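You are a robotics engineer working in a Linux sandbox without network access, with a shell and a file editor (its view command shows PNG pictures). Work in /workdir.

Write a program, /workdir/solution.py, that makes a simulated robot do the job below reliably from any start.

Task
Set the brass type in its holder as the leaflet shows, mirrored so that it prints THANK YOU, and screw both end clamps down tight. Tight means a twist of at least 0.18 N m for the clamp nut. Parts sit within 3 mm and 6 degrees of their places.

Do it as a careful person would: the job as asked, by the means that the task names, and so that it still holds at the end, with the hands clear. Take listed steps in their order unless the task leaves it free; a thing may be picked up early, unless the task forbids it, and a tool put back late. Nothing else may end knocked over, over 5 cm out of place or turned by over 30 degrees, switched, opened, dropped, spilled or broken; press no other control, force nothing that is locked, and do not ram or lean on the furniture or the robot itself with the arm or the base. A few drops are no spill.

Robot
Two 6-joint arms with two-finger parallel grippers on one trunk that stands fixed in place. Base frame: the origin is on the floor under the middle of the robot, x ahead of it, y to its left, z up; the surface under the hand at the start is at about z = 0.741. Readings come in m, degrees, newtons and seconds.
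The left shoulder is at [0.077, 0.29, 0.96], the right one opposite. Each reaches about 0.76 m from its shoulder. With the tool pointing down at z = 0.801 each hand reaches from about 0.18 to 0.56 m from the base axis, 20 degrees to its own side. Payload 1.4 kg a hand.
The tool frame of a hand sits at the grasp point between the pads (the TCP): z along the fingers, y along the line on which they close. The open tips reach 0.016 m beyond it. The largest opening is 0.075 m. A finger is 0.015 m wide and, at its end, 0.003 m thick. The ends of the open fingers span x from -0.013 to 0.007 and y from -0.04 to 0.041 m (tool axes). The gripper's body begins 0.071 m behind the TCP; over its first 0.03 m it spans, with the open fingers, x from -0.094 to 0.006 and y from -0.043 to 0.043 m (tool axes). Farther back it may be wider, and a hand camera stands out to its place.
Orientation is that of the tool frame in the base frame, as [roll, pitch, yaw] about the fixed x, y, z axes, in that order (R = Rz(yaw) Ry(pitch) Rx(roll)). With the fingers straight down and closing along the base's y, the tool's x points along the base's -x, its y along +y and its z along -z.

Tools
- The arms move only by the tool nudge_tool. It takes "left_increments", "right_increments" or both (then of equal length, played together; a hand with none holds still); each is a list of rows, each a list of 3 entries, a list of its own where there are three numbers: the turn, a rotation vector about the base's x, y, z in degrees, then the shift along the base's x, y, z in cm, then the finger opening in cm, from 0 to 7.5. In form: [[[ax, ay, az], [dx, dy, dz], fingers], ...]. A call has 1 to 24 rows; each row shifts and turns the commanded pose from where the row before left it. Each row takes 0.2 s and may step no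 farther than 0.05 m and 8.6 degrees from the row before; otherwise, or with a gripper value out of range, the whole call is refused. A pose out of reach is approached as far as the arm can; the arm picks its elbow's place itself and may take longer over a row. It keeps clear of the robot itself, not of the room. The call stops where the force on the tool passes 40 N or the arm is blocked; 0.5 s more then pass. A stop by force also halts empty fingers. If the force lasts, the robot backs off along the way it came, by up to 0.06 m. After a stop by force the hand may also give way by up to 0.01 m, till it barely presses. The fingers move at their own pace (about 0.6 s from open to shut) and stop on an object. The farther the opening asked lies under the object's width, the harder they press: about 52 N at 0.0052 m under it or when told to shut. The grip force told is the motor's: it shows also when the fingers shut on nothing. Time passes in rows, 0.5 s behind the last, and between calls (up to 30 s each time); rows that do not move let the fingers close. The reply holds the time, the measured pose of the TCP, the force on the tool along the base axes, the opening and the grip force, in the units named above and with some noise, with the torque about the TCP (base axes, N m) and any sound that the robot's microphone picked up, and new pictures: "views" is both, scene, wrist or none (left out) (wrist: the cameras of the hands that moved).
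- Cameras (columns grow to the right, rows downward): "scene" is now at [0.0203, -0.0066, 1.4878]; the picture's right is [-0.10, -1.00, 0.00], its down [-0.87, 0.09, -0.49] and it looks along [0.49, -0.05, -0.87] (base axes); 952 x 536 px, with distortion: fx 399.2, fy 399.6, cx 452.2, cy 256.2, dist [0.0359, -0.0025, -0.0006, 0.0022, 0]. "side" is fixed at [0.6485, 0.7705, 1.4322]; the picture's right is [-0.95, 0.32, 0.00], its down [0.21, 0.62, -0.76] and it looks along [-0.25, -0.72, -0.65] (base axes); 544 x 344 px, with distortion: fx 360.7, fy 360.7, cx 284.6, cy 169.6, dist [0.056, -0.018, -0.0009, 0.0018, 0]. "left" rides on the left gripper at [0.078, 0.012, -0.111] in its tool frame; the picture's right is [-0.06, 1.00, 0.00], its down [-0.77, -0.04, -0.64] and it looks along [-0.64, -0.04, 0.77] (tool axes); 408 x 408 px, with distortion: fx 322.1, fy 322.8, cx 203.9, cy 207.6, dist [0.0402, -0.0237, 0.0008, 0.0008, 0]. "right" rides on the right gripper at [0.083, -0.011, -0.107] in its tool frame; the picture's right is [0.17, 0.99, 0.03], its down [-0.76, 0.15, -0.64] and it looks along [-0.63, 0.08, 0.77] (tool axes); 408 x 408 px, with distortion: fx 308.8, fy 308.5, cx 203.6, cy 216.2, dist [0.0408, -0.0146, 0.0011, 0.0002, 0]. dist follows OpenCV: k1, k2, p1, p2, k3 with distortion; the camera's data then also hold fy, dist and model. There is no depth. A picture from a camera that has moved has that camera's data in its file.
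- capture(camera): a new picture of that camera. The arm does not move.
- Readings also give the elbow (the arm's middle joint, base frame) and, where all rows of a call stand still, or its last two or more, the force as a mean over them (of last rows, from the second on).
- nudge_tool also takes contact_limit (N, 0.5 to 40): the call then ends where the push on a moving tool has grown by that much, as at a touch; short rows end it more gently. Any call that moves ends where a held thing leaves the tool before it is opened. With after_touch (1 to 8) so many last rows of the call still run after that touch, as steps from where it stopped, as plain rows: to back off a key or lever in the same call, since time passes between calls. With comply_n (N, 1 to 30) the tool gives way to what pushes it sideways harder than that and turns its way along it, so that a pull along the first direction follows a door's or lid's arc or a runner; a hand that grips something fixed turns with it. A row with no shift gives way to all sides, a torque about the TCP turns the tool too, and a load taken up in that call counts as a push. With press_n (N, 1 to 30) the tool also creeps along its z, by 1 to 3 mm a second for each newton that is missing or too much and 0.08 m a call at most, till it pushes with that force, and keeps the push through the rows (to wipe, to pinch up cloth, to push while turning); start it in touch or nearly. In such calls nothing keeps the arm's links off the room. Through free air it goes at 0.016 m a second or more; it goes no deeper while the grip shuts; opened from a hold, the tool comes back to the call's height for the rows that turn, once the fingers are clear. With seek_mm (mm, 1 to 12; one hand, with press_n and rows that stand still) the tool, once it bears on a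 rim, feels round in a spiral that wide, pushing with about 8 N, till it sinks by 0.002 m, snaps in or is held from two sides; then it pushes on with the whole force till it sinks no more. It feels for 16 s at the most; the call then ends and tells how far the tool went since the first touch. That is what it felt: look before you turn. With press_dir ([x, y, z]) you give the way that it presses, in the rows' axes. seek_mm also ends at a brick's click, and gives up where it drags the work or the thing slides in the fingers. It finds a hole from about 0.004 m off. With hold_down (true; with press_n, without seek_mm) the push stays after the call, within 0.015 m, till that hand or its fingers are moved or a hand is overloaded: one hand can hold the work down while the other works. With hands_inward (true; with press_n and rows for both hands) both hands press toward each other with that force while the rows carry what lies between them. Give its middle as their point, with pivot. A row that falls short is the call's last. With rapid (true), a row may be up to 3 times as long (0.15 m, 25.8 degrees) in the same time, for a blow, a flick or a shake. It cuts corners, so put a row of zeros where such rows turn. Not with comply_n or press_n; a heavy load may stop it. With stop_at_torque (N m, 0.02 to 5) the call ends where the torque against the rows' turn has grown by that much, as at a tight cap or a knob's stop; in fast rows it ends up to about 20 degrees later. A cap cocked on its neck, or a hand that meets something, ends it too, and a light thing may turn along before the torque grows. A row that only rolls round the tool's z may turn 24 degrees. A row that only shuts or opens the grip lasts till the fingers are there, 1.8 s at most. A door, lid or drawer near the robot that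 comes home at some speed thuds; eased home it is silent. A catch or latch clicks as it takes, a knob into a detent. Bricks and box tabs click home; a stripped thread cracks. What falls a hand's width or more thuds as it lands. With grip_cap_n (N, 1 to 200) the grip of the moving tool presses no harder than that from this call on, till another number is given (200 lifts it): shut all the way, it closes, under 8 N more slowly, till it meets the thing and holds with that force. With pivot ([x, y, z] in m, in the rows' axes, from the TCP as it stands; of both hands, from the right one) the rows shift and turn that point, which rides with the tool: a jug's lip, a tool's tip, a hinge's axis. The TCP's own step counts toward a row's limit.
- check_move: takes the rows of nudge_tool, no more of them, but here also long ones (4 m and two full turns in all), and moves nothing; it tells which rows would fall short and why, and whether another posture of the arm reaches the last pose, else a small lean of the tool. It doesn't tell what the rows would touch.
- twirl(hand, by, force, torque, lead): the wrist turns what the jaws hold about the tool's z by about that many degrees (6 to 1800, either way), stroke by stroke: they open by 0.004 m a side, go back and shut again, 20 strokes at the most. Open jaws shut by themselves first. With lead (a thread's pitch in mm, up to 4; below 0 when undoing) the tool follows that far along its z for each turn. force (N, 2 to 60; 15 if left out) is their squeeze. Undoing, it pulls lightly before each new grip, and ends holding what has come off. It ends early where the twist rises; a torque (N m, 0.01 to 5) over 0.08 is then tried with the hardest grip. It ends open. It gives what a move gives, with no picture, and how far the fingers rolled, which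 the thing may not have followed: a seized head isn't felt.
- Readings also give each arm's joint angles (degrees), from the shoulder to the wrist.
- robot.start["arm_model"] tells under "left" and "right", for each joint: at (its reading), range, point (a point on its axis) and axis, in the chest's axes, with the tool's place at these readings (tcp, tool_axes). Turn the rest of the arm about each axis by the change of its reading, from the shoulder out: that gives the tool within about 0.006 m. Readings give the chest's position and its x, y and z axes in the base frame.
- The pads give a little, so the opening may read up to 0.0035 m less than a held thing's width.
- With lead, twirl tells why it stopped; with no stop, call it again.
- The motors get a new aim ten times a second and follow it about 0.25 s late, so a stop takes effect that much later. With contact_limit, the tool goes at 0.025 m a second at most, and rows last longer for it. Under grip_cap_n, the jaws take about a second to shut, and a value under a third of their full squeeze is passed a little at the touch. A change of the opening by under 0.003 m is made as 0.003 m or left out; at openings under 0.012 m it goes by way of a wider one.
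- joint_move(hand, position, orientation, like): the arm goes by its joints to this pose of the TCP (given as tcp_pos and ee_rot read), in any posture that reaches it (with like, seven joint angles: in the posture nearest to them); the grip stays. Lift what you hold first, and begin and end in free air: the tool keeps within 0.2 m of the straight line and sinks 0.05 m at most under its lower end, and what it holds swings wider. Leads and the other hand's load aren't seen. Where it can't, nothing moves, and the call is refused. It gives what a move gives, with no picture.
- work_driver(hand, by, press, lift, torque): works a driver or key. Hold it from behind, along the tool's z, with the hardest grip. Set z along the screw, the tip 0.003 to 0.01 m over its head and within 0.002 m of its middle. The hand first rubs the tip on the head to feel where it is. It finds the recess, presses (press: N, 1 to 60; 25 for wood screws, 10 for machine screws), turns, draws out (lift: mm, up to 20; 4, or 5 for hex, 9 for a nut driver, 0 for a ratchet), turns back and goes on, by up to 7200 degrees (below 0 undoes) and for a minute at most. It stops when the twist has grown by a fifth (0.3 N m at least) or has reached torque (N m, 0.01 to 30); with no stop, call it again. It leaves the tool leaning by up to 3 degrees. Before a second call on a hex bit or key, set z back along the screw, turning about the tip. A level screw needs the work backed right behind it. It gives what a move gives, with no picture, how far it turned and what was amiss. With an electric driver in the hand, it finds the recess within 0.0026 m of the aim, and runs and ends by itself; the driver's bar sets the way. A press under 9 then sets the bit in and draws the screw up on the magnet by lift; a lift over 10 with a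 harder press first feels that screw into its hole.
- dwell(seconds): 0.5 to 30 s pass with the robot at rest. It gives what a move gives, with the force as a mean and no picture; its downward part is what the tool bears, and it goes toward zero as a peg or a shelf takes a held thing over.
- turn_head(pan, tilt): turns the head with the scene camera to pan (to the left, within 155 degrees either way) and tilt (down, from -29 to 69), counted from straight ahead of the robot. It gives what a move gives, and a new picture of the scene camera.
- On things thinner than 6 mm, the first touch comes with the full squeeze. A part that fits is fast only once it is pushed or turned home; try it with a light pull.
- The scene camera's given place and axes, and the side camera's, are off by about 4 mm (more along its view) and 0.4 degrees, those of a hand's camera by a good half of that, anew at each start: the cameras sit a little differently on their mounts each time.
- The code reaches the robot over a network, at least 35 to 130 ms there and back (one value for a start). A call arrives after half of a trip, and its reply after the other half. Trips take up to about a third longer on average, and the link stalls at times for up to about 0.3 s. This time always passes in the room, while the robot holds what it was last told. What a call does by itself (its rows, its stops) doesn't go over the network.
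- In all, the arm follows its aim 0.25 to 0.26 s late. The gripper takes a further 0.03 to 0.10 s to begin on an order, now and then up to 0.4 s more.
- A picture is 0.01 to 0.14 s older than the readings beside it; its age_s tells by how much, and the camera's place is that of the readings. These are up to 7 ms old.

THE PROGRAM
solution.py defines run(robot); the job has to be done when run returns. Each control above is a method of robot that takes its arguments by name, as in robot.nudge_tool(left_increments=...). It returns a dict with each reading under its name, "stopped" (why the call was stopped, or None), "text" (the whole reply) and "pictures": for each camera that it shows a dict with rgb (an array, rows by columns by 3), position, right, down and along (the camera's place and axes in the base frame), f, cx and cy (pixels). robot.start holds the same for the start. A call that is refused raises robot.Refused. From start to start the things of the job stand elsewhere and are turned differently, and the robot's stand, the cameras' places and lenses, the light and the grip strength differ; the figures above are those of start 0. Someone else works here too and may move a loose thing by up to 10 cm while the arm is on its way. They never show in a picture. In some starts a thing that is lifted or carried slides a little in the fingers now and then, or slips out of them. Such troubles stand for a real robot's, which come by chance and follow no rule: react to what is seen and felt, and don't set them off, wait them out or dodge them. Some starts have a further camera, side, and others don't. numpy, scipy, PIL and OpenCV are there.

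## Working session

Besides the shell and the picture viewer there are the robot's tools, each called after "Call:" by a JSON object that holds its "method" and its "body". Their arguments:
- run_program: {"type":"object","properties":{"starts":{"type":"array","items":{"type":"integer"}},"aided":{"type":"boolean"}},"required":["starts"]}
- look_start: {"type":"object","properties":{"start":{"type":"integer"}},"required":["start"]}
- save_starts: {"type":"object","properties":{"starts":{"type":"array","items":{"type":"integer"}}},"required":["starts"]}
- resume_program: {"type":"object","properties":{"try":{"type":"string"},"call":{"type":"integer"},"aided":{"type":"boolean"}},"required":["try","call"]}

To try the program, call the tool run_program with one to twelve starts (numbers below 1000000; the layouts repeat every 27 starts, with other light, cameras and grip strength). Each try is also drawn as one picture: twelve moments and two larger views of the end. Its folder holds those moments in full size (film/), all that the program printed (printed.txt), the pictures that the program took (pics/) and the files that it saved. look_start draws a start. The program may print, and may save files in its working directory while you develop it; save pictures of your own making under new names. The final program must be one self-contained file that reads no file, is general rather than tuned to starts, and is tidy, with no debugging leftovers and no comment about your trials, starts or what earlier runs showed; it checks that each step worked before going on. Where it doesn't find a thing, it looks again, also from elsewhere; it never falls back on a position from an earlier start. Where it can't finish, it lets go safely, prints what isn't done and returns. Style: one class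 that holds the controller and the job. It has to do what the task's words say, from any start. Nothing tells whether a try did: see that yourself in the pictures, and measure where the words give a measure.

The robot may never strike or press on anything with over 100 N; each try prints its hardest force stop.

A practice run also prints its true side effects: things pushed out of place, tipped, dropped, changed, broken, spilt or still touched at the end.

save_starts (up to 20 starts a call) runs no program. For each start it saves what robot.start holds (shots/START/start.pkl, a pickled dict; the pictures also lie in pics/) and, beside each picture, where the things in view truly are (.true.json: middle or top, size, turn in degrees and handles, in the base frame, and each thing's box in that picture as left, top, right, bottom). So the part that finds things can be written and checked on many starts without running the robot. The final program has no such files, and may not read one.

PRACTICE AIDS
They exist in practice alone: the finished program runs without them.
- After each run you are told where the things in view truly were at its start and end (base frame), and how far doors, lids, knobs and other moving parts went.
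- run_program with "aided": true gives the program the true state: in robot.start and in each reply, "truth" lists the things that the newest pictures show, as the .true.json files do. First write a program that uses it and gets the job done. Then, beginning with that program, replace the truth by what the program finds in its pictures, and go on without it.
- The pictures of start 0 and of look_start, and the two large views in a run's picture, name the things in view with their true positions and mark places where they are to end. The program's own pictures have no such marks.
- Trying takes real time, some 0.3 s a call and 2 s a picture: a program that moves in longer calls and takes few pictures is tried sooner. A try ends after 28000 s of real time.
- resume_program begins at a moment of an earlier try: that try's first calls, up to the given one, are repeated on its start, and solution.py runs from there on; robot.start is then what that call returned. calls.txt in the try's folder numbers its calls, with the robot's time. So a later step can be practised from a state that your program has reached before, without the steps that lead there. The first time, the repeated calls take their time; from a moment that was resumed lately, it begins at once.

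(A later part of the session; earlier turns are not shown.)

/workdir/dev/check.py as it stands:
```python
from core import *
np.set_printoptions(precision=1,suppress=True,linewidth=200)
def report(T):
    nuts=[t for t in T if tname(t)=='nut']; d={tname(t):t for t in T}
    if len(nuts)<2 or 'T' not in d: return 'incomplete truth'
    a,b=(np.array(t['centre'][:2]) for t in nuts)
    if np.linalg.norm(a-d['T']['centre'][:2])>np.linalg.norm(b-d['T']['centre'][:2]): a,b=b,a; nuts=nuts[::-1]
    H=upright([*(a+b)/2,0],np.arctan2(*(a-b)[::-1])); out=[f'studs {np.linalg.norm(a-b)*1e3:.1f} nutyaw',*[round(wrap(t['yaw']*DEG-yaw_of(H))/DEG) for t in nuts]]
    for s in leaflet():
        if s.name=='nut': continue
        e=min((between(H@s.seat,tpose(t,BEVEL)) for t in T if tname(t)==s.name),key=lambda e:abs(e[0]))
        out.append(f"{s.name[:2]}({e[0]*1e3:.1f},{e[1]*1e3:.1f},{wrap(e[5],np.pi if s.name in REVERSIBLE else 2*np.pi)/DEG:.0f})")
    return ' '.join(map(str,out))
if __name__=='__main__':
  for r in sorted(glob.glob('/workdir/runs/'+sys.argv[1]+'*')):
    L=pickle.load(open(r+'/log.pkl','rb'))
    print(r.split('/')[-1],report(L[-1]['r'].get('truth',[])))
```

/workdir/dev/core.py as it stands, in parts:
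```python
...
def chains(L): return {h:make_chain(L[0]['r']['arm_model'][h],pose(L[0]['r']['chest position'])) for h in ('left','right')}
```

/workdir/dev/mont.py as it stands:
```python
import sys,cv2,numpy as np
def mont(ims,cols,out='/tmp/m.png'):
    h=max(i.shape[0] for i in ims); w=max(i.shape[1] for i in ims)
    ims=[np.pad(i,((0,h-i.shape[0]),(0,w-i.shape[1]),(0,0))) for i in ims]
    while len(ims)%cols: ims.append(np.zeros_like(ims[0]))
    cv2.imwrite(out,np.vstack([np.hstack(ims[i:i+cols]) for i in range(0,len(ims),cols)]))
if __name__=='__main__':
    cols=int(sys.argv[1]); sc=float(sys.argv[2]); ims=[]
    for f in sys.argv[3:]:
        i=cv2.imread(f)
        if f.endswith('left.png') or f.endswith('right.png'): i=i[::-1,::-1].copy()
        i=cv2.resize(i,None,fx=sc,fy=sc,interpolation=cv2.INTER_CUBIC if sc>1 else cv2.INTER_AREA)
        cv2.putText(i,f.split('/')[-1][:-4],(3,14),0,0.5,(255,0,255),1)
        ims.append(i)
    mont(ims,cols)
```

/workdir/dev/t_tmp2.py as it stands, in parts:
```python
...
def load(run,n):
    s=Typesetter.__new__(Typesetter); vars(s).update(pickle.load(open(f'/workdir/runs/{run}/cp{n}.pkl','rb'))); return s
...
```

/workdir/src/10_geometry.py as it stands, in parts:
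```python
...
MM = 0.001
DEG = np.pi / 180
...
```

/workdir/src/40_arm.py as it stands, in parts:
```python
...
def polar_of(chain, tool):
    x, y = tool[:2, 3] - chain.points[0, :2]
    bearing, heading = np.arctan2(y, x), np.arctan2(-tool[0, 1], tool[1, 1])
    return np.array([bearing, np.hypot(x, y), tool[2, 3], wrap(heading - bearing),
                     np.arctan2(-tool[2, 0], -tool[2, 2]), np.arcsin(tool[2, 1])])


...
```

Call:
{"method": "run_program", "body": {"starts": [115,89,147,68,47,49,50,51,52,53,54,55], "aided": true}}

```text
start 115: the program ran to its end; ended at 1796 s after 1176 calls; force stops 0; side effects: none; picture: runs/037_start115/film.png
truly, at the start (base frame, m): letter t type middle [0.604, 0.181, 0.747], turned -2.0 degrees; letter h type middle [0.483, 0.161, 0.747], turned 134.0 degrees; letter a type middle [0.406, -0.01, 0.747], turned -74.0 degrees; letter n type middle [0.699, -0.086, 0.747], turned -98.0 degrees; letter k type middle [0.572, 0.247, 0.747], turned 173.0 degrees; heart type middle [0.384, 0.271, 0.747], turned 106.0 degrees; letter y type middle [0.449, 0.097, 0.747], turned -43.0 degrees; letter o type middle [0.456, -0.032, 0.747], turned -147.0 degrees; letter u type middle [0.53, 0.33, 0.747], turned -145.0 degrees; end clamp middle [0.488, 0.046, 0.74], turned -43.0 degrees; end clamp middle [0.68, 0.005, 0.74], turned 58.0 degrees; clamp nut middle [0.518, -0.294, 0.741], turned -87.0 degrees; clamp nut middle [0.411, 0.38, 0.741], turned 12.0 degrees
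truly, at the end (base frame, m): letter t type middle [0.561, 0.002, 0.759], turned -86.0 degrees; letter h type middle [0.559, 0.019, 0.759], turned 94.0 degrees; letter a type middle [0.558, 0.036, 0.759], turned -86.0 degrees; letter n type middle [0.557, 0.054, 0.759], turned 93.0 degrees; letter k type middle [0.556, 0.073, 0.759], turned -87.0 degrees; heart type middle [0.554, 0.093, 0.759], turned -86.0 degrees; letter y type middle [0.553, 0.112, 0.759], turned -86.0 degrees; letter o type middle [0.552, 0.131, 0.759], turned 94.0 degrees; letter u type middle [0.551, 0.149, 0.759], turned -86.0 degrees; end clamp middle [0.549, 0.183, 0.752], turned 94.0 degrees; end clamp middle [0.563, -0.031, 0.752], turned -86.0 degrees; clamp nut middle [0.563, -0.044, 0.764], turned 94.0 degrees; clamp nut middle [0.547, 0.194, 0.764], turned -66.0 degrees
The type is set and both clamps are tight.
calls 1176 pics 171 t 1796 real 1954 cpu 39

start 89: the program ran to its end; ended at 1891 s after 1238 calls; force stops 0; side effects: none; picture: runs/037_start89/film.png
truly, at the start (base frame, m): letter t type middle [0.695, -0.02, 0.753], turned 56.0 degrees; letter h type middle [0.571, -0.057, 0.753], turned 4.0 degrees; letter a type middle [0.478, 0.292, 0.753], turned 24.0 degrees; letter n type middle [0.55, 0.035, 0.753], turned 6.0 degrees; letter k type middle [0.378, -0.095, 0.753], turned 120.0 degrees; heart type middle [0.571, -0.18, 0.753], turned 38.0 degrees; letter y type middle [0.366, 0.054, 0.753], turned 128.0 degrees; letter o type middle [0.516, 0.168, 0.753], turned -70.0 degrees; letter u type middle [0.394, 0.241, 0.753], turned 104.0 degrees; end clamp middle [0.569, -0.383, 0.746], turned 156.0 degrees; end clamp middle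 [0.539, 0.277, 0.746], turned -139.0 degrees; clamp nut middle [0.413, -0.211, 0.747], turned -16.0 degrees; clamp nut middle [0.503, -0.393, 0.747], turned 163.0 degrees; proof card middle [0.725, -0.271, 0.848], turned -93.0 degrees
truly, at the end (base frame, m): letter t type middle [0.479, -0.076, 0.765], turned -91.0 degrees; letter h type middle [0.48, -0.059, 0.765], turned 88.0 degrees; letter a type middle [0.48, -0.04, 0.765], turned -92.0 degrees; letter n type middle [0.481, -0.022, 0.765], turned -91.0 degrees; letter k type middle [0.481, -0.005, 0.765], turned -91.0 degrees; heart type middle [0.482, 0.014, 0.765], turned -92.0 degrees; letter y type middle [0.482, 0.034, 0.765], turned -92.0 degrees; letter o type middle [0.483, 0.054, 0.765], turned -92.0 degrees; letter u type middle [0.484, 0.072, 0.765], turned -92.0 degrees; end clamp middle [0.478, -0.109, 0.758], turned -91.0 degrees; end clamp middle [0.484, 0.106, 0.758], turned 88.0 degrees; clamp nut middle [0.478, -0.121, 0.77], turned 164.0 degrees; clamp nut middle [0.484, 0.118, 0.77], turned 71.0 degrees
Setback: a pose is beyond the left arm's reach
The type is set and both clamps are tight.
calls 1238 pics 176 t 1891 real 2030 cpu 38

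start 147: the program ran to its end; ended at 4907 s after 4101 calls; force stops 0; side effects: none; picture: runs/037_start147/film.png
truly, at the start (base frame, m): letter t type middle [0.465, -0.002, 0.749], turned 127.0 degrees; letter h type middle [0.706, 0.021, 0.749], turned 133.0 degrees; letter a type middle [0.384, -0.001, 0.749], turned -121.0 degrees; letter n type middle [0.651, 0.283, 0.749], turned -75.0 degrees; letter k type middle [0.555, -0.167, 0.749], turned -80.0 degrees; heart type middle [0.645, 0.146, 0.749], turned -129.0 degrees; letter y type middle [0.418, 0.298, 0.749], turned 111.0 degrees; letter o type middle [0.513, -0.305, 0.749], turned 126.0 degrees; letter u type middle [0.6, 0.299, 0.749], turned -168.0 degrees; end clamp middle [0.505, -0.398, 0.742], turned 85.0 degrees; end clamp middle [0.453, 0.083, 0.742], turned -151.0 degrees; clamp nut middle [0.486, 0.373, 0.743], turned 103.0 degrees; clamp nut middle [0.394, -0.21, 0.743], turned 157.0 degrees
truly, at the end (base frame, m): letter t type middle [0.539, -0.058, 0.761], turned -96.0 degrees; letter h type middle [0.54, -0.041, 0.761], turned 84.0 degrees; letter a type middle [0.542, -0.024, 0.761], turned -96.0 degrees; letter n type middle [0.544, -0.006, 0.761], turned 84.0 degrees; letter k type middle [0.545, 0.013, 0.761], turned -95.0 degrees; heart type middle [0.547, 0.032, 0.761], turned -95.0 degrees; letter y type middle [0.549, 0.051, 0.761], turned -96.0 degrees; letter o type middle [0.551, 0.07, 0.761], turned -96.0 degrees; letter u type middle [0.552, 0.088, 0.761], turned -96.0 degrees; end clamp middle [0.535, -0.091, 0.754], turned -96.0 degrees; end clamp middle [0.555, 0.123, 0.754], turned 84.0 degrees; clamp nut middle [0.556, 0.134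, 0.766], turned 3.0 degrees; clamp nut middle [0.534, -0.104, 0.766], turned -33.0 degrees
Setback: the nut was not gripped
Setback: the nut was not gripped
Setback: the nut was not gripped
Setback: the nut was not gripped
Setback: the H did not go into its seat
Setback: the H did not go into its seat
Setback: the H did not go into its seat
Setback: the H did not go into its seat
Setback: the H did not go into its seat
Setback: the H did not go into its seat
Setback: the H did not go into its seat
Setback: the H did not go into its seat
Setback: the H did not go into its seat
The type is set and both clamps are tight.
calls 4101 pics 432 t 4907 real 5284 cpu 79

start 68: the program ran to its end; ended at 1221 s after 902 calls; force stops 0; side effects: type heart is still touched; picture: runs/037_start68/film.png
truly, at the start (base frame, m): letter t type middle [0.638, 0.343, 0.755], turned 99.0 degrees; letter h type middle [0.327, -0.001, 0.755], turned -42.0 degrees; letter a type middle [0.539, -0.058, 0.755], turned 46.0 degrees; letter n type middle [0.604, 0.104, 0.755], turned -154.0 degrees; letter k type middle [0.548, 0.059, 0.755], turned 167.0 degrees; heart type middle [0.389, 0.027, 0.755], turned 174.0 degrees; letter y type middle [0.593, -0.346, 0.755], turned 155.0 degrees; letter o type middle [0.456, 0.367, 0.755], turned -98.0 degrees; letter u type middle [0.315, -0.068, 0.755], turned -1.0 degrees; end clamp middle [0.431, -0.236, 0.749], turned 74.0 degrees; end clamp middle [0.523, 0.17, 0.749], turned -61.0 degrees; clamp nut middle [0.316, 0.14, 0.75], turned 100.0 degrees; clamp nut middle [0.417, -0.303, 0.75], turned 4.0 degrees; proof card middle [0.728, -0.236, 0.85], turned -93.0 degrees
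truly, at the end (base frame, m): letter t type middle [0.451, -0.009, 0.767], turned -93.0 degrees; letter h type middle [0.452, 0.008, 0.767], turned 87.0 degrees; letter a type middle [0.453, 0.025, 0.767], turned -93.0 degrees; letter n type middle [0.453, 0.043, 0.767], turned 87.0 degrees; letter k type middle [0.454, 0.06, 0.767], turned -92.0 degrees; heart type middle [0.455, 0.08, 0.776], turned -93.0 degrees; letter y type middle [0.593, -0.346, 0.755], turned 155.0 degrees; letter o type middle [0.456, 0.367, 0.755], turned -98.0 degrees; letter u type middle [0.315, -0.068, 0.755], turned -1.0 degrees; end clamp middle [0.431, -0.236, 0.749], turned 74.0 degrees; end clamp middle [0.449, -0.042, 0.761], turned -93.0 degrees; clamp nut middle [0.316, 0.14, 0.75], turned 100.0 degrees; clamp nut middle [0.449, -0.055, 0.773], turned -150.0 degrees; leaflet middle [0.8, 0.24, 0.876], turned -95.0 degrees; proof card middle [0.728, -0.236, 0.85], turned -93.0 degrees
Setback: a pose is beyond the right arm's reach
Setback: a pose is beyond the right arm's reach
Setback: a pose is beyond the right arm's reach
Setback: a pose is beyond the right arm's reach
Setback: a pose is beyond the right arm's reach
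Setback: a pose is beyond the right arm's reach
Setback: a pose is beyond the right arm's reach
Setback: a pose is beyond the right arm's reach
Setback: a pose is beyond the right arm's reach
Setback: a pose is beyond the right arm's reach
Setback: a pose is beyond the right arm's reach
Setback: a pose is beyond the right arm's reach
Setback: a pose is beyond the right arm's reach
Setback: a pose is beyond the right arm's reach
Setback: a pose is beyond the right arm's reach
Setback: a pose is beyond the right arm's reach
Setback: a pose is beyond the right arm's reach
Setback: a pose is beyond the right arm's reach
Setback: a pose is beyond the right arm's reach
Setback: a pose is beyond the right arm's reach
Not done: heart, Y, O, U, clamp, nut
calls 902 pics 119 t 1221 real 1352 cpu 30

start 47: the program ran to its end; ended at 1395 s after 1018 calls; force stops 0; side effects: none; picture: runs/037_start47/film.png
truly, at the start (base frame, m): letter t type middle [0.453, -0.308, 0.742], turned -101.0 degrees; letter h type middle [0.446, 0.489, 0.742], turned 116.0 degrees; letter a type middle [0.442, -0.098, 0.742], turned -42.0 degrees; letter n type middle [0.334, -0.048, 0.742], turned 179.0 degrees; letter k type middle [0.448, 0.268, 0.742], turned -8.0 degrees; heart type middle [0.492, 0.226, 0.742], turned 162.0 degrees; letter y type middle [0.522, 0.32, 0.742], turned 108.0 degrees; letter o type middle [0.236, 0.11, 0.742], turned -54.0 degrees; letter u type middle [0.346, -0.203, 0.742], turned -39.0 degrees; end clamp middle [0.357, 0.148, 0.736], turned -138.0 degrees; end clamp middle [0.547, 0.098, 0.736], turned -117.0 degrees; clamp nut middle [0.494, -0.18, 0.737], turned -166.0 degrees; clamp nut middle [0.558, 0.002, 0.737],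 turned 138.0 degrees; leaflet middle [0.664, 0.36, 0.863], turned -84.0 degrees
truly, at the end (base frame, m): letter t type middle [0.462, 0.009, 0.754], turned -84.0 degrees; letter h type middle [0.461, 0.025, 0.754], turned -84.0 degrees; letter a type middle [0.459, 0.043, 0.754], turned -84.0 degrees; letter n type middle [0.457, 0.061, 0.754], turned -84.0 degrees; letter k type middle [0.456, 0.079, 0.754], turned -85.0 degrees; heart type middle [0.454, 0.098, 0.754], turned -85.0 degrees; letter y type middle [0.452, 0.118, 0.754], turned -84.0 degrees; letter o type middle [0.236, 0.11, 0.742], turned -54.0 degrees; letter u type middle [0.346, -0.203, 0.742], turned -39.0 degrees; end clamp middle [0.466, -0.024, 0.748], turned -84.0 degrees; end clamp middle [0.547, 0.098, 0.736], turned -117.0 degrees; clamp nut middle [0.467, -0.037, 0.76], turned 19.0 degrees; clamp nut middle [0.558, 0.002, 0.737], turned 138.0 degrees; leaflet middle [0.664, 0.36, 0.863], turned -84.0 degrees
Setback: the T did not go into its seat
Setback: the O was not found
Setback: the O was not found
Setback: the O was not found
Setback: the O was not found
Setback: the O was not found
Setback: the O was not found
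Setback: the O was not found
Setback: the O was not found
Setback: the O was not found
Setback: the O was not found
Not done: O, U, clamp, nut
calls 1018 pics 211 t 1396 real 1579 cpu 68

start 49: the program ran to its end; ended at 1648 s after 1067 calls; force stops 0; side effects: none; picture: runs/037_start49/film.png
truly, at the start (base frame, m): letter t type middle [0.64, 0.274, 0.756], turned -136.0 degrees; letter h type middle [0.399, 0.116, 0.756], turned 108.0 degrees; letter a type middle [0.354, 0.075, 0.756], turned -39.0 degrees; letter n type middle [0.561, 0.214, 0.756], turned -141.0 degrees; letter k type middle [0.362, 0.241, 0.756], turned -130.0 degrees; heart type middle [0.456, -0.197, 0.756], turned 138.0 degrees; letter y type middle [0.317, -0.015, 0.756], turned 149.0 degrees; letter o type middle [0.383, -0.032, 0.756], turned 31.0 degrees; letter u type middle [0.405, 0.055, 0.756], turned -50.0 degrees; end clamp middle [0.322, -0.252, 0.75], turned -153.0 degrees; end clamp middle [0.488, -0.325, 0.75], turned 151.0 degrees; clamp nut middle [0.558, 0.001, 0.75], turned -68.0 degrees; clamp nut middle [0.356, 0.372, 0.75], turned 143.0 degrees; proof card middle [0.68, -0.252, 0.851], turned -98.0 degrees
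truly, at the end (base frame, m): letter t type middle [0.476, -0.001, 0.768], turned -94.0 degrees; letter h type middle [0.477, 0.016, 0.768], turned 86.0 degrees; letter a type middle [0.478, 0.033, 0.768], turned -94.0 degrees; letter n type middle [0.48, 0.051, 0.768], turned 86.0 degrees; letter k type middle [0.481, 0.068, 0.768], turned -94.0 degrees; heart type middle [0.482, 0.087, 0.768], turned -94.0 degrees; letter y type middle [0.483, 0.107, 0.768], turned -94.0 degrees; letter o type middle [0.485, 0.126, 0.768], turned -94.0 degrees; letter u type middle [0.486, 0.145, 0.768], turned -94.0 degrees; end clamp middle [0.489, 0.18, 0.762], turned 86.0 degrees; end clamp middle [0.473, -0.034, 0.762], turned -93.0 degrees; clamp nut middle [0.472, -0.047, 0.773], turned -164.0 degrees; clamp nut middle [0.49, 0.192, 0.773], turned 47.0 degrees
The type is set and both clamps are tight.
calls 1067 pics 151 t 1648 real 1766 cpu 35

start 50: the program ran to its end; ended at 1502 s after 988 calls; force stops 0; side effects: none; picture: runs/037_start50/film.png
truly, at the start (base frame, m): letter t type middle [0.375, 0.173, 0.742], turned 96.0 degrees; letter h type middle [0.548, -0.246, 0.742], turned -71.0 degrees; letter a type middle [0.577, 0.301, 0.742], turned -83.0 degrees; letter n type middle [0.551, 0.078, 0.742], turned 105.0 degrees; letter k type middle [0.371, 0.1, 0.742], turned 180.0 degrees; heart type middle [0.58, -0.174, 0.742], turned 165.0 degrees; letter y type middle [0.62, 0.081, 0.742], turned -7.0 degrees; letter o type middle [0.641, -0.249, 0.742], turned -142.0 degrees; letter u type middle [0.614, 0.165, 0.742], turned -112.0 degrees; end clamp middle [0.619, -0.324, 0.736], turned -119.0 degrees; end clamp middle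 [0.454, 0.33, 0.736], turned -12.0 degrees; clamp nut middle [0.39, 0.006, 0.736], turned 145.0 degrees; clamp nut middle [0.375, -0.18, 0.736], turned -27.0 degrees
truly, at the end (base frame, m): letter t type middle [0.478, -0.024, 0.754], turned -88.0 degrees; letter h type middle [0.477, -0.007, 0.754], turned 92.0 degrees; letter a type middle [0.476, 0.01, 0.754], turned -88.0 degrees; letter n type middle [0.476, 0.028, 0.754], turned 92.0 degrees; letter k type middle [0.475, 0.045, 0.754], turned -88.0 degrees; heart type middle [0.474, 0.064, 0.754], turned -87.0 degrees; letter y type middle [0.473, 0.084, 0.754], turned -87.0 degrees; letter o type middle [0.472, 0.103, 0.754], turned -87.0 degrees; letter u type middle [0.471, 0.122, 0.754], turned -88.0 degrees; end clamp middle [0.469, 0.157, 0.748], turned 93.0 degrees; end clamp middle [0.479, -0.057, 0.748], turned -88.0 degrees; clamp nut middle [0.469, 0.169, 0.759], turned 61.0 degrees; clamp nut middle [0.48, -0.07, 0.759], turned 158.0 degrees
The type is set and both clamps are tight.
calls 988 pics 148 t 1502 real 1614 cpu 33

start 51: the program ran to its end; ended at 1848 s after 1272 calls; force stops 0; side effects: none; picture: runs/037_start51/film.png
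truly, at the start (base frame, m): letter t type middle [0.311, -0.17, 0.752], turned 137.0 degrees; letter h type middle [0.378, 0.131, 0.752], turned 152.0 degrees; letter a type middle [0.577, -0.178, 0.752], turned 161.0 degrees; letter n type middle [0.549, -0.027, 0.752], turned 54.0 degrees; letter k type middle [0.396, -0.055, 0.752], turned -154.0 degrees; heart type middle [0.554, 0.115, 0.752], turned -172.0 degrees; letter y type middle [0.559, 0.188, 0.752], turned -57.0 degrees; letter o type middle [0.615, 0.069, 0.752], turned 130.0 degrees; letter u type middle [0.337, -0.018, 0.752], turned -1.0 degrees; end clamp middle [0.435, -0.194, 0.745], turned 117.0 degrees; end clamp middle [0.501, -0.351, 0.745], turned 18.0 degrees; clamp nut middle [0.453, 0.27, 0.746], turned 10.0 degrees; clamp nut middle [0.539, 0.056, 0.746], turned 70.0 degrees
truly, at the end (base frame, m): letter t type middle [0.457, -0.012, 0.764], turned -96.0 degrees; letter h type middle [0.459, 0.005, 0.764], turned 84.0 degrees; letter a type middle [0.461, 0.022, 0.764], turned -96.0 degrees; letter n type middle [0.463, 0.04, 0.764], turned 83.0 degrees; letter k type middle [0.465, 0.057, 0.764], turned -97.0 degrees; heart type middle [0.467, 0.076, 0.764], turned -97.0 degrees; letter y type middle [0.47, 0.096, 0.764], turned -97.0 degrees; letter o type middle [0.472, 0.114, 0.764], turned 83.0 degrees; letter u type middle [0.474, 0.133, 0.764], turned -97.0 degrees; end clamp middle [0.453, -0.045, 0.757], turned -96.0 degrees; end clamp middle [0.478, 0.168, 0.757], turned 83.0 degrees; clamp nut middle [0.479, 0.18, 0.769], turned -86.0 degrees; clamp nut middle [0.452, -0.058, 0.769], turned -99.0 degrees; glitter jar middle [0.622, -0.556, 0.768], turned -119.0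 degrees
Setback: the O is not where it was
The type is set and both clamps are tight.
calls 1272 pics 168 t 1848 real 2072 cpu 37

start 52: the program ran to its end; ended at 1882 s after 1329 calls; force stops 0; side effects: none; picture: runs/037_start52/film.png
truly, at the start (base frame, m): letter t type middle [0.512, 0.254, 0.759], turned -85.0 degrees; letter h type middle [0.49, -0.128, 0.759], turned 68.0 degrees; letter a type middle [0.481, -0.244, 0.759], turned 58.0 degrees; letter n type middle [0.575, -0.234, 0.759], turned -92.0 degrees; letter k type middle [0.365, -0.247, 0.759], turned -95.0 degrees; heart type middle [0.546, 0.163, 0.759], turned 169.0 degrees; letter y type middle [0.465, 0.291, 0.759], turned 25.0 degrees; letter o type middle [0.328, 0.154, 0.759], turned 94.0 degrees; letter u type middle [0.57, 0.091, 0.759], turned 20.0 degrees; end clamp middle [0.573, -0.014, 0.753], turned 144.0 degrees; end clamp middle [0.509, 0.452, 0.753], turned 74.0 degrees; clamp nut middle [0.355, -0.083, 0.753], turned -116.0 degrees; clamp nut middle [0.559, -0.145, 0.753], turned 102.0 degrees
truly, at the end (base frame, m): letter t type middle [0.462, 0.015, 0.771], turned -84.0 degrees; letter h type middle [0.46, 0.031, 0.771], turned 96.0 degrees; letter a type middle [0.458, 0.049, 0.771], turned -84.0 degrees; letter n type middle [0.456, 0.067, 0.771], turned -84.0 degrees; letter k type middle [0.455, 0.084, 0.771], turned -84.0 degrees; heart type middle [0.453, 0.104, 0.771], turned -85.0 degrees; letter y type middle [0.451, 0.124, 0.771], turned -85.0 degrees; letter o type middle [0.449, 0.142, 0.771], turned 95.0 degrees; letter u type middle [0.447, 0.16, 0.771], turned -84.0 degrees; end clamp middle [0.444, 0.195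, 0.765], turned 95.0 degrees; end clamp middle [0.465, -0.018, 0.765], turned -84.0 degrees; clamp nut middle [0.466, -0.031, 0.776], turned 45.0 degrees; clamp nut middle [0.443, 0.207, 0.776], turned 37.0 degrees
The type is set and both clamps are tight.
calls 1329 pics 179 t 1882 real 2163 cpu 37

start 53: the program ran to its end; ended at 1838 s after 1166 calls; force stops 0; side effects: none; picture: runs/037_start53/film.png
truly, at the start (base frame, m): letter t type middle [0.611, -0.201, 0.743], turned 106.0 degrees; letter h type middle [0.538, 0.051, 0.743], turned -54.0 degrees; letter a type middle [0.409, -0.451, 0.743], turned 117.0 degrees; letter n type middle [0.527, -0.011, 0.743], turned 146.0 degrees; letter k type middle [0.58, -0.386, 0.743], turned 112.0 degrees; heart type middle [0.482, 0.204, 0.743], turned -160.0 degrees; letter y type middle [0.587, -0.115, 0.743], turned 5.0 degrees; letter o type middle [0.535, 0.129, 0.743], turned -131.0 degrees; letter u type middle [0.588, 0.036, 0.743], turned -172.0 degrees; end clamp middle [0.324, -0.305, 0.737], turned -44.0 degrees; end clamp middle [0.539, -0.317, 0.737], turned 10.0 degrees; clamp nut middle [0.366, 0.145, 0.737], turned 89.0 degrees; clamp nut middle [0.529, -0.275, 0.737], turned -91.0 degrees; proof card middle [0.748, -0.183, 0.838], turned -83.0 degrees
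truly, at the end (base frame, m): letter t type middle [0.457, -0.067, 0.755], turned -87.0 degrees; letter h type middle [0.455, -0.051, 0.755], turned -87.0 degrees; letter a type middle [0.455, -0.033, 0.755], turned -87.0 degrees; letter n type middle [0.453, -0.015, 0.755], turned 93.0 degrees; letter k type middle [0.452, 0.002, 0.755], turned -87.0 degrees; heart type middle [0.451, 0.021, 0.755], turned -87.0 degrees; letter y type middle [0.45, 0.042, 0.755], turned -86.0 degrees; letter o type middle [0.541, 0.084, 0.741], turned 172.0 degrees; letter u type middle [0.588, 0.036, 0.743], turned -172.0 degrees; end clamp middle [0.459, -0.1, 0.749], turned -87.0 degrees; end clamp middle [0.539, -0.317, 0.737], turned 10.0 degrees; clamp nut middle [0.366, 0.145, 0.737], turned 89.0 degrees; clamp nut middle [0.46, -0.113, 0.76], turned 95.0 degrees
Setback: stopped in row 6 (left hand): the held thing left the tool; the commanded pose is now the measured one
Setback: the O was not found
Setback: the O was not found
Setback: the O was not found
Setback: the O was not found
Setback: the O was not found
Setback: the O was not found
Setback: the O was not found
Setback: the O was not found
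Setback: the O was not found
Not done: O, U, clamp, nut
calls 1166 pics 268 t 1838 real 1937 cpu 99

start 54: the program ran to its end; ended at 1977 s after 1398 calls; force stops 0; side effects: none; picture: runs/037_start54/film.png
truly, at the start (base frame, m): letter t type middle [0.441, 0.245, 0.752], turned -104.0 degrees; letter h type middle [0.341, -0.052, 0.752], turned 72.0 degrees; letter a type middle [0.357, 0.162, 0.752], turned 87.0 degrees; letter n type middle [0.454, -0.304, 0.752], turned 43.0 degrees; letter k type middle [0.259, -0.16, 0.752], turned 57.0 degrees; heart type middle [0.606, 0.135, 0.752], turned -130.0 degrees; letter y type middle [0.614, -0.141, 0.752], turned -157.0 degrees; letter o type middle [0.536, -0.016, 0.752], turned -7.0 degrees; letter u type middle [0.465, 0.355, 0.752], turned -119.0 degrees; end clamp middle [0.339, -0.099, 0.746], turned -20.0 degrees; end clamp middle [0.309, 0.184, 0.746], turned -151.0 degrees; clamp nut middle [0.578, -0.199, 0.747], turned 157.0 degrees; clamp nut middle [0.337, 0.075, 0.747], turned -122.0 degrees; proof card middle [0.741, -0.192, 0.847], turned -85.0 degrees
truly, at the end (base frame, m): letter t type middle [0.442, -0.059, 0.764], turned -91.0 degrees; letter h type middle [0.443, -0.043, 0.764], turned 89.0 degrees; letter a type middle [0.443, -0.025, 0.764], turned -91.0 degrees; letter n type middle [0.443, -0.007, 0.764], turned 89.0 degrees; letter k type middle [0.443, 0.01, 0.764], turned -91.0 degrees; heart type middle [0.443, 0.029, 0.764], turned -91.0 degrees; letter y type middle [0.444, 0.048, 0.764], turned -91.0 degrees; letter o type middle [0.444, 0.069, 0.764], turned 89.0 degrees; letter u type middle [0.444, 0.087, 0.764], turned -91.0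 degrees; end clamp middle [0.442, -0.093, 0.758], turned -91.0 degrees; end clamp middle [0.444, 0.123, 0.758], turned 90.0 degrees; clamp nut middle [0.444, 0.134, 0.77], turned 79.0 degrees; clamp nut middle [0.442, -0.105, 0.77], turned 35.0 degrees; glitter jar middle [0.651, -0.606, 0.769], turned -133.0 degrees
Setback: the O did not go into its seat
Setback: a pose is beyond the right arm's reach
The type is set and both clamps are tight.
calls 1398 pics 187 t 1977 real 2156 cpu 42

start 55: the program ran to its end; ended at 1124 s after 814 calls; force stops 0; side effects: type o is still touched; picture: runs/037_start55/film.png
truly, at the start (base frame, m): letter t type middle [0.521, -0.174, 0.75], turned -25.0 degrees; letter h type middle [0.403, -0.1, 0.75], turned 166.0 degrees; letter a type middle [0.511, 0.405, 0.75], turned -177.0 degrees; letter n type middle [0.54, 0.335, 0.75], turned -124.0 degrees; letter k type middle [0.386, 0.085, 0.75], turned 124.0 degrees; heart type middle [0.581, -0.155, 0.75], turned -24.0 degrees; letter y type middle [0.585, 0.132, 0.75], turned 126.0 degrees; letter o type middle [0.654, 0.224, 0.75], turned -45.0 degrees; letter u type middle [0.568, 0.171, 0.75], turned -171.0 degrees; end clamp middle [0.429, 0.037, 0.744], turned -71.0 degrees; end clamp middle [0.573, 0.469, 0.744], turned 119.0 degrees; clamp nut middle [0.441, -0.132, 0.745], turned -153.0 degrees; clamp nut middle [0.54, -0.254, 0.745], turned 118.0 degrees
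truly, at the end (base frame, m): letter t type middle [0.484, 0.011, 0.762], turned -97.0 degrees; letter h type middle [0.486, 0.027, 0.762], turned -97.0 degrees; letter a type middle [0.488, 0.045, 0.762], turned -97.0 degrees; letter n type middle [0.49, 0.063, 0.762], turned 83.0 degrees; letter k type middle [0.492, 0.08, 0.762], turned -97.0 degrees; heart type middle [0.494, 0.099, 0.762], turned -96.0 degrees; letter y type middle [0.496, 0.119, 0.762], turned -96.0 degrees; letter o type middle [0.655, 0.224, 0.75], turned -45.0 degrees; letter u type middle [0.568, 0.171, 0.75], turned -171.0 degrees; end clamp middle [0.481, -0.023, 0.756], turned -97.0 degrees; end clamp middle [0.573, 0.469, 0.744], turned 119.0 degrees; clamp nut middle [0.479, -0.034, 0.768], turned 28.0 degrees; clamp nut middle [0.54, -0.254, 0.745], turned 118.0 degrees; leaflet middle [0.807, 0.258, 0.871], turned -103.0 degrees; proof card middle [0.766, -0.184, 0.845], turned -82.0 degrees; glitter jar middle [0.657, -0.541, 0.767], turned -122.0 degrees
Setback: a pose is beyond the left arm's reach
Setback: a pose is beyond the left arm's reach
Setback: a pose is beyond the left arm's reach
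Setback: a pose is beyond the left arm's reach
Setback: a pose is beyond the left arm's reach
Setback: a pose is beyond the left arm's reach
Setback: a pose is beyond the left arm's reach
Setback: a pose is beyond the left arm's reach
Setback: a pose is beyond the left arm's reach
Setback: a pose is beyond the left arm's reach
Setback: a pose is beyond the left arm's reach
Setback: a pose is beyond the left arm's reach
Setback: a pose is beyond the left arm's reach
Setback: a pose is beyond the left arm's reach
Setback: a pose is beyond the left arm's reach
Setback: a pose is beyond the left arm's reach
Setback: a pose is beyond the left arm's reach
Setback: a pose is beyond the left arm's reach
Setback: a pose is beyond the left arm's reach
Setback: a pose is beyond the left arm's reach
Not done: O, U, clamp, nut
calls 814 pics 117 t 1124 real 1176 cpu 30
```

```bash
cd /workdir/dev; python3 check.py 037 | cut -c1-260; for s in 115 89 147 68 47 49 50 51 52 53 54 55; do echo == $s gated $(grep -c GATED ../runs/037_start$s/notes.txt) moves $(grep -c MOVE ../runs/037_start$s/notes.txt) touch $(grep -c "touched down" ../runs/037_start$s/notes.txt); done; for s in 68 55 89 54; do echo == $s; grep -B400 -m1 "SETBACK a pose" ../runs/037_start$s/notes.txt | grep -E "MOVE" | tail -1;  grep -B7 -m1 "SETBACK a pose" ../runs/037_start$s/notes.txt | cut -c1-130; done
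```

```text
037_start115 studs 238.5 nutyaw -180 20 cl(-1.0,0.9,0) T(-0.5,1.1,0) H(-0.9,0.2,0) A(0.1,0.4,0) N(0.4,0.6,-1) K(-1.1,0.9,-1) he(-2.0,0.2,0) Y(-1.3,0.5,0) O(-1.6,0.8,0) U(-1.2,1.0,0) cl(0.9,-1.2,0)
037_start147 studs 239.0 nutyaw 62 98 cl(-0.8,-0.4,-1) T(-0.5,0.7,-1) H(-0.8,0.2,-1) A(0.1,0.6,-1) N(0.4,0.9,-1) K(-1.2,0.2,0) he(-1.1,0.4,0) Y(-0.4,0.7,-1) O(-0.8,0.9,-1) U(-0.4,0.3,-1) cl(1.2,-0.2,-1)
037_start47 studs 99.0 nutyaw 176 -65 cl(-70.7,-0.5,73) T(-37.8,-44.3,73) H(-26.5,-59.4,73) A(-13.7,-76.7,73) N(-0.6,-94.0,73) K(10.8,-111.0,72) he(24.3,-129.2,72) Y(38.0,-148.4,73) O(258.4,-226.1,-77) U(299.1,104.9,118) cl(-52.0,84.6,-140)
037_start49 studs 239.7 nutyaw -70 141 cl(-0.5,0.3,1) T(-0.1,0.5,0) H(-0.4,0.3,0) A(0.6,-0.0,0) N(0.9,0.6,0) K(1.3,0.3,0) he(1.5,-0.1,0) Y(1.2,-0.6,0) O(0.9,-0.0,0) U(0.3,-0.5,0) cl(0.5,0.2,0)
037_start50 studs 239.3 nutyaw -115 148 cl(-0.7,-0.5,-1) T(-0.2,0.1,-1) H(-0.5,-0.1,-1) A(0.5,-0.3,-1) N(0.9,0.5,-1) K(1.4,0.3,-1) he(1.5,0.2,0) Y(1.3,0.1,0) O(0.9,-0.0,0) U(0.4,-0.2,-1) cl(0.4,0.6,0)
037_start51 studs 239.5 nutyaw -3 10 cl(-0.5,-0.4,0) T(-0.3,-0.2,0) H(-0.7,-0.1,0) A(0.3,-0.1,0) N(0.5,-0.1,-1) K(0.9,-0.0,-1) he(1.0,-0.2,-1) Y(0.5,0.5,-1) O(1.1,0.5,-1) U(0.5,0.3,-1) cl(0.5,-0.5,-1)
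037_start52 studs 239.1 nutyaw 129 121 cl(-0.7,0.4,0) T(-0.4,0.4,0) H(0.2,-0.0,0) A(0.2,-0.3,0) N(0.4,-0.5,0) K(0.9,0.1,0) he(-0.0,0.0,-1) Y(-0.4,-0.0,-1) O(0.2,-0.3,-1) U(0.6,-0.5,0) cl(0.3,0.0,-1)
037_start53 studs 274.6 nutyaw 165 159 cl(16.9,-0.1,-17) T(19.3,12.9,-17) H(20.3,16.5,-17) A(21.4,22.7,-17) N(22.2,27.0,-17) K(23.4,31.9,-17) he(24.4,37.4,-17) Y(24.0,43.7,-16) O(34.4,143.5,62) U(114.1,171.3,-102) cl(-256.2,0.1,163)
037_start54 studs 239.0 nutyaw 125 169 cl(0.3,-0.2,-1) T(-0.2,-0.4,-1) H(0.4,0.5,-1) A(0.5,0.3,-1) N(0.8,0.2,-1) K(1.3,0.0,-1) he(1.6,-0.1,-1) Y(2.3,0.7,-1) O(-0.0,0.5,-1) U(0.4,0.4,-1) cl(1.3,0.0,0)
037_start55 studs 228.3 nutyaw -77 13 cl(-6.9,-0.1,158) T(82.4,-16.8,158) H(114.0,-23.0,-22) A(148.9,-29.8,158) N(184.0,-36.5,-22) K(217.4,-43.0,158) he(254.4,-50.0,159) Y(292.8,-57.3,159) O(370.2,-238.5,30) U(360.9,-140.5,84) cl(-232.4,0.1,-22)
037_start68 studs 236.0 nutyaw -94 156 cl(-2.5,-0.2,-37) T(7.4,27.6,-37) H(10.6,38.0,-37) A(15.2,48.4,-37) N(18.7,58.5,-37) K(22.7,68.9,-36) he(25.9,81.0,-37) Y(475.4,-45.0,-149) O(-172.2,243.6,-42) U(126.2,-118.0,55) cl(-236.8,0.2,143)
037_start89 studs 239.1 nutyaw -105 162 cl(0.3,-0.2,0) T(0.8,-0.1,0) H(0.5,0.4,-1) A(-0.5,-0.0,-1) N(-0.2,0.5,0) K(0.3,0.1,0) he(0.5,0.6,-1) Y(0.3,0.1,-1) O(-1.0,0.6,-1) U(-0.6,1.2,-1) cl(0.3,-0.4,-1)
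== 115 gated 0 moves 16 touch 24
== 89 gated 0 moves 17 touch 28
== 147 gated 23 moves 29 touch 132
== 68 gated 0 moves 11 touch 22
== 47 gated 0 moves 11 touch 23
== 49 gated 0 moves 15 touch 18
== 50 gated 0 moves 15 touch 16
== 51 gated 0 moves 15 touch 31
== 52 gated 0 moves 16 touch 31
== 53 gated 0 moves 13 touch 21
== 54 gated 0 moves 18 touch 33
== 55 gated 0 moves 12 touch 17
== 68
[866] MOVE heart right 180.0 22.0 0.0 True 1.85
[896]      lower [0.4 0.8 2.6] [ 0.3 -0.3 -0.1 -0.   0.9  0.2]
[897]      lower [ 1.4  1.3 18.7] [ 0.3 -0.5  0.5 -0.4  0.9  0.2]
[898]      lower [ 1.8  0.2 12.6] [ 0.2 -0.5 -0.5  0.8  0.8  0.2]
[899]      lower [ 1.9  0.4 12.4] [ 0.2 -0.3 -0.5  0.9  0.7  0.1]
[900]      lower [ 2.   0.6 14.3] [ 0.2 -0.6  0.8  0.   0.8  0.1]
[901]      lower [ 2.   0.5 15.7] [ 0.2 -1.   2.1 -0.9  0.9  0.2]
[902]   touched down [-1.3  1.   7.1  0.6 -4.1 -0.5]
[902] SETBACK a pose is beyond the right arm's reach
== 55
[800] MOVE O left 180.0 29.0 -2.0 True 3.09
[809]      lower [-0.1  0.2  2.8] [-0.4 -1.   2.8 -1.9 -0.6 -0.4]
[810]      lower [-0.1  0.2  2.8] [-0.4 -1.   2.9 -2.1 -0.7 -0.4]
[811]      lower [0.2 0.3 3. ] [-0.4 -0.9  3.1 -2.3 -0.7 -0.4]
[812]   grasp error [-1.4  0.3 -2.7 -0.2  0.1 -0.8]
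[813]   width 19.9 21.0
[814]     fit grip 0.87 84 [ 0.3  0.  -0.8 -0.1 -1.5  0.1]
[814]   moved by closing [ 0.9 -0.6 -0.   0.1  0.   0.7]
[814] SETBACK a pose is beyond the left arm's reach
== 89
[53] MOVE T left 270.0 55.0 -7.0 False 10.26
[53]     fit odd Y 0.87
[53]     fit odd O 0.89
[53]     fit odd U 0.79
[53]     fit odd clamp 0.72
[53]     fit odd A 0.83
[53] MOVE T left 270.0 55.0 -7.0 False 10.26
[56]     fit search T 0.76 91 [ 0.5 -9.4 -2.3 -3.9  0.3 -1.1]
[56] SETBACK a pose is beyond the left arm's reach
== 54
[746] MOVE O right 180.0 22.0 0.0 True 1.18
[982]      lower [ 3.4  1.  20.9] [ 0.3  0.9  1.3 -0.2  1.   0.2]
[983]      lower [ 3.4  1.2 20.8] [0.3 1.1 1.2 0.1 1.2 0.2]
[984]      lower [ 3.3  0.6 20.7] [0.3 1.3 1.1 0.3 1.3 0.2]
[985]      lower [ 3.4  0.9 20.8] [0.3 1.4 1.1 0.5 1.5 0.2]
[986]   touched down [-2.6  1.9 13.7  0.8 -0.8 -0.4]
[986] SETBACK the O did not go into its seat
[986] CHECKPOINT advance O
[987] SETBACK a pose is beyond the right arm's reach
```

```bash
cd /workdir/dev; cat > q.py <<'E'
from core import *
np.set_printoptions(precision=1)
L=pickle.load(open(f'/workdir/runs/{sys.argv[1]}/log.pkl','rb')); C=chains(L)
for e in L:
    if int(sys.argv[2])<=e['n']<=int(sys.argv[3]) and 'hand' in e:
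        h=e['hand']; print(e['n'],h[0],e['q'][h]/DEG,(e['cmd'][h]-e['q'][h])/DEG,polar_of(C[h],e['tool'][h])[:5]/[DEG,MM,MM,DEG,DEG],np.array(e['r'][h+'_force']))
E
python3 q.py 037_start68 884 902;  python3 q.py 037_start55 803 814; python3 q.py 037_start54 985 990; sed -n '/^\[883\]/,/^\[897\]/p' ../runs/037_start68/notes.txt | cut -c1-100
```

```text
884 r [ 41.7  66.5  35.3  63.4  74.1 -38.7] [-0.4 -2.2  1.9 -1.2 -0.5 -0.4] [ 44.1 545.6 826.1  43.4  21.9] [ 2.2  3.1 -1.7]
886 r [ 42.5  73.3  24.8  69.5  77.  -38.2] [ 0.5  0.4 -0.5  0.1  0.4  0.2] [ 44.1 544.3 810.8  43.   18.2] [-4.1 -5.1 -0.7]
888 r [ 42.6  73.1  26.   68.7  77.  -38.2] [ 0.4  0.1 -0.4  0.2 -0.   0.3] [ 44.2 544.1 807.   43.1  18.1] [-4.4 -4.4 -0.8]
889 r [ 42.6  73.3  25.5  68.9  77.  -38.2] [ 0.4 -0.   0.3 -0.4  0.1  0.2] [ 44.2 544.5 807.5  43.1  18.2] [-3.8 -2.5 -0.4]
890 r [ 42.6  73.1  26.5  68.1  77.  -38.2] [ 0.4 -0.1  0.1 -0.1  0.2  0.2] [ 44.2 544.8 805.   43.1  18.2] [ 1.9  1.5 -1.6]
891 r [ 42.6  73.1  28.   67.2  77.  -38.2] [ 0.4 -0.4 -0.4  0.2  0.2  0.3] [ 44.2 542.3 798.3  43.1  17.7] [ 2.9  3.6 -1.1]
892 r [ 42.6  73.1  27.   67.6  77.1 -38.2] [ 0.4 -0.4  0.6 -0.4  0.2  0.2] [ 44.2 544.5 802.7  43.1  18.1] [ 5.4  4.5 -0.7]
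893 r [ 42.7  72.9  29.1  66.1  77.3 -38.2] [ 0.3 -0.2 -1.1  0.8  0.4  0.3] [ 44.1 542.4 795.1  43.1  17.6] [ 4.   2.2 -0.3]
894 r [ 42.7  73.   28.9  66.3  77.6 -38.1] [ 0.3 -0.3 -0.7  0.4  0.4  0.2] [ 44.1 542.4 795.1  43.1  17.4] [ 3.1  2.1 -0.8]
895 r [ 42.7  72.8  29.3  66.   77.5 -38.2] [ 0.3 -0.1 -0.9  0.4  0.8  0.2] [ 44.2 542.6 794.8  43.1  17.5] [ 2.7  3.  -0.7]
896 r [ 42.7  73.1  28.8  66.2  77.8 -38.2] [ 0.3 -0.3 -0.1 -0.   0.9  0.2] [ 44.1 543.1 794.6  43.1  17.3] [1.5 1.3 0.2]
897 r [ 42.7  73.   29.   66.   77.8 -38.2] [ 0.3 -0.5  0.5 -0.4  0.9  0.2] [ 44.1 543.2 794.6  43.1  17.3] [ 1.   1.6 -1. ]
898 r [ 42.8  73.   30.4  64.5  78.3 -38.1] [ 0.2 -0.5 -0.5  0.8  0.8  0.2] [ 44.  543.5 788.5  43.1  17.1] [-1.5 -1.8 -1.6]
899 r [ 42.8  72.8  30.8  64.2  78.4 -38.1] [ 0.2 -0.3 -0.5  0.9  0.7  0.1] [ 44.  543.6 788.3  43.1  17.1] [ 3.6  3.  -1.6]
900 r [ 42.8  73.1  29.8  65.   78.3 -38.1] [ 0.2 -0.6  0.8  0.   0.8  0.1] [ 44.  543.7 790.2  43.1  17.1] [-0.4  0.3 -0.4]
901 r [ 42.8  73.4  28.8  65.7  78.3 -38.2] [ 0.2 -1.   2.1 -0.9  0.9  0.2] [ 44.  543.7 791.6  43.2  17. ] [ 3.7  3.8 -0.3]
902 r [ 42.8  73.5  29.1  65.5  78.4 -38.2] [ 0.2 -1.   2.1 -0.8  0.9  0.2] [ 44.  543.4 790.   43.2  16.9] [3.2 1.5 0.2]
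803 l [  5.5  71.1  35.4  46.3  79.3 -17.8] [ 0.5  0.2  1.6 -1.3 -0.2 -0.4] [ -6.8 595.5 800.3 -22.1  29.1] [-3.1  0.8  1.2]
805 l [  4.4  80.4  23.6  53.5  72.3 -34.1] [-0.4  0.2 -0.7  0.4 -0.6 -0.4] [ -6.6 592.6 766.9 -38.3  28.5] [ 5.7 -0.5 -1.6]
807 l [  4.4  81.   21.   55.   72.1 -34.1] [-0.4 -0.4  1.9 -1.2 -0.7 -0.3] [ -6.7 595.1 773.4 -38.4  29. ] [-7.7 -0.7  2.6]
808 l [  4.4  80.7  23.4  53.6  71.9 -34.1] [-0.4 -0.8  1.2 -0.8 -0.6 -0.3] [ -6.7 592.2 765.  -38.4  28.6] [ 2.5 -0.2 -1. ]
809 l [  4.4  80.9  21.8  54.5  72.  -34.1] [-0.4 -1.   2.8 -1.9 -0.6 -0.4] [ -6.7 594.1 770.4 -38.4  28.9] [-3.2 -0.5  0.8]
810 l [  4.4  80.9  21.8  54.5  72.  -34.1] [-0.4 -1.   2.9 -2.1 -0.7 -0.4] [ -6.7 594.1 770.4 -38.4  28.9] [-2.7 -0.9  0. ]
811 l [  4.4  80.9  21.8  54.5  72.  -34.1] [-0.4 -0.9  3.1 -2.3 -0.7 -0.4] [ -6.7 594.3 770.5 -38.4  28.9] [-1.1 -0.3  0.7]
812 l [  4.4  80.9  21.8  54.5  72.  -34.1] [-0.4 -0.9  3.6 -2.7 -0.8 -0.4] [ -6.7 594.3 770.5 -38.4  28.9] [-1.4 -1.   1.2]
813 l [  4.3  80.1  24.3  52.3  71.7 -34.1] [-0.4 -0.1  1.1 -0.6 -0.5 -0.3] [ -6.8 595.7 767.7 -38.5  29.5] [-0.2  0.   1.4]
985 r [ 43.4  57.   59.3  44.8  77.1 -41.8] [0.3 1.4 1.1 0.5 1.5 0.2] [ 43.6 528.8 801.9  45.3  21.9] [4.2 4.3 5.7]
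986 r [ 43.4  57.1  59.2  44.9  77.2 -41.7] [0.3 1.5 1.2 0.5 1.5 0.2] [ 43.6 528.6 801.8  45.3  21.8] [2.4 1.3 5.1]
987 r [ 43.4  56.4  54.9  50.5  78.1 -41.8] [ 0.2 -2.1  0.7 -0.8  0.5  0.2] [ 43.3 529.  825.3  45.4  20.7] [ 1.2 -0.9 -2.4]
988 r [ 47.3  24.5 109.4  25.9  77.3 -37.2] [ 0.6 -1.1  0.6 -0.7 -0.5  0.5] [ 48.2 392.2 830.2  40.4  22.7] [ 4.2  2.9 -1.4]
989 r [ 47.4  28.3 111.6  20.6  76.9 -37.1] [ 0.5  0.5  0.6 -1.1 -0.2  0.3] [ 48.4 389.6 800.3  40.3  22.4] [-0.3  0.3  1.7]
```

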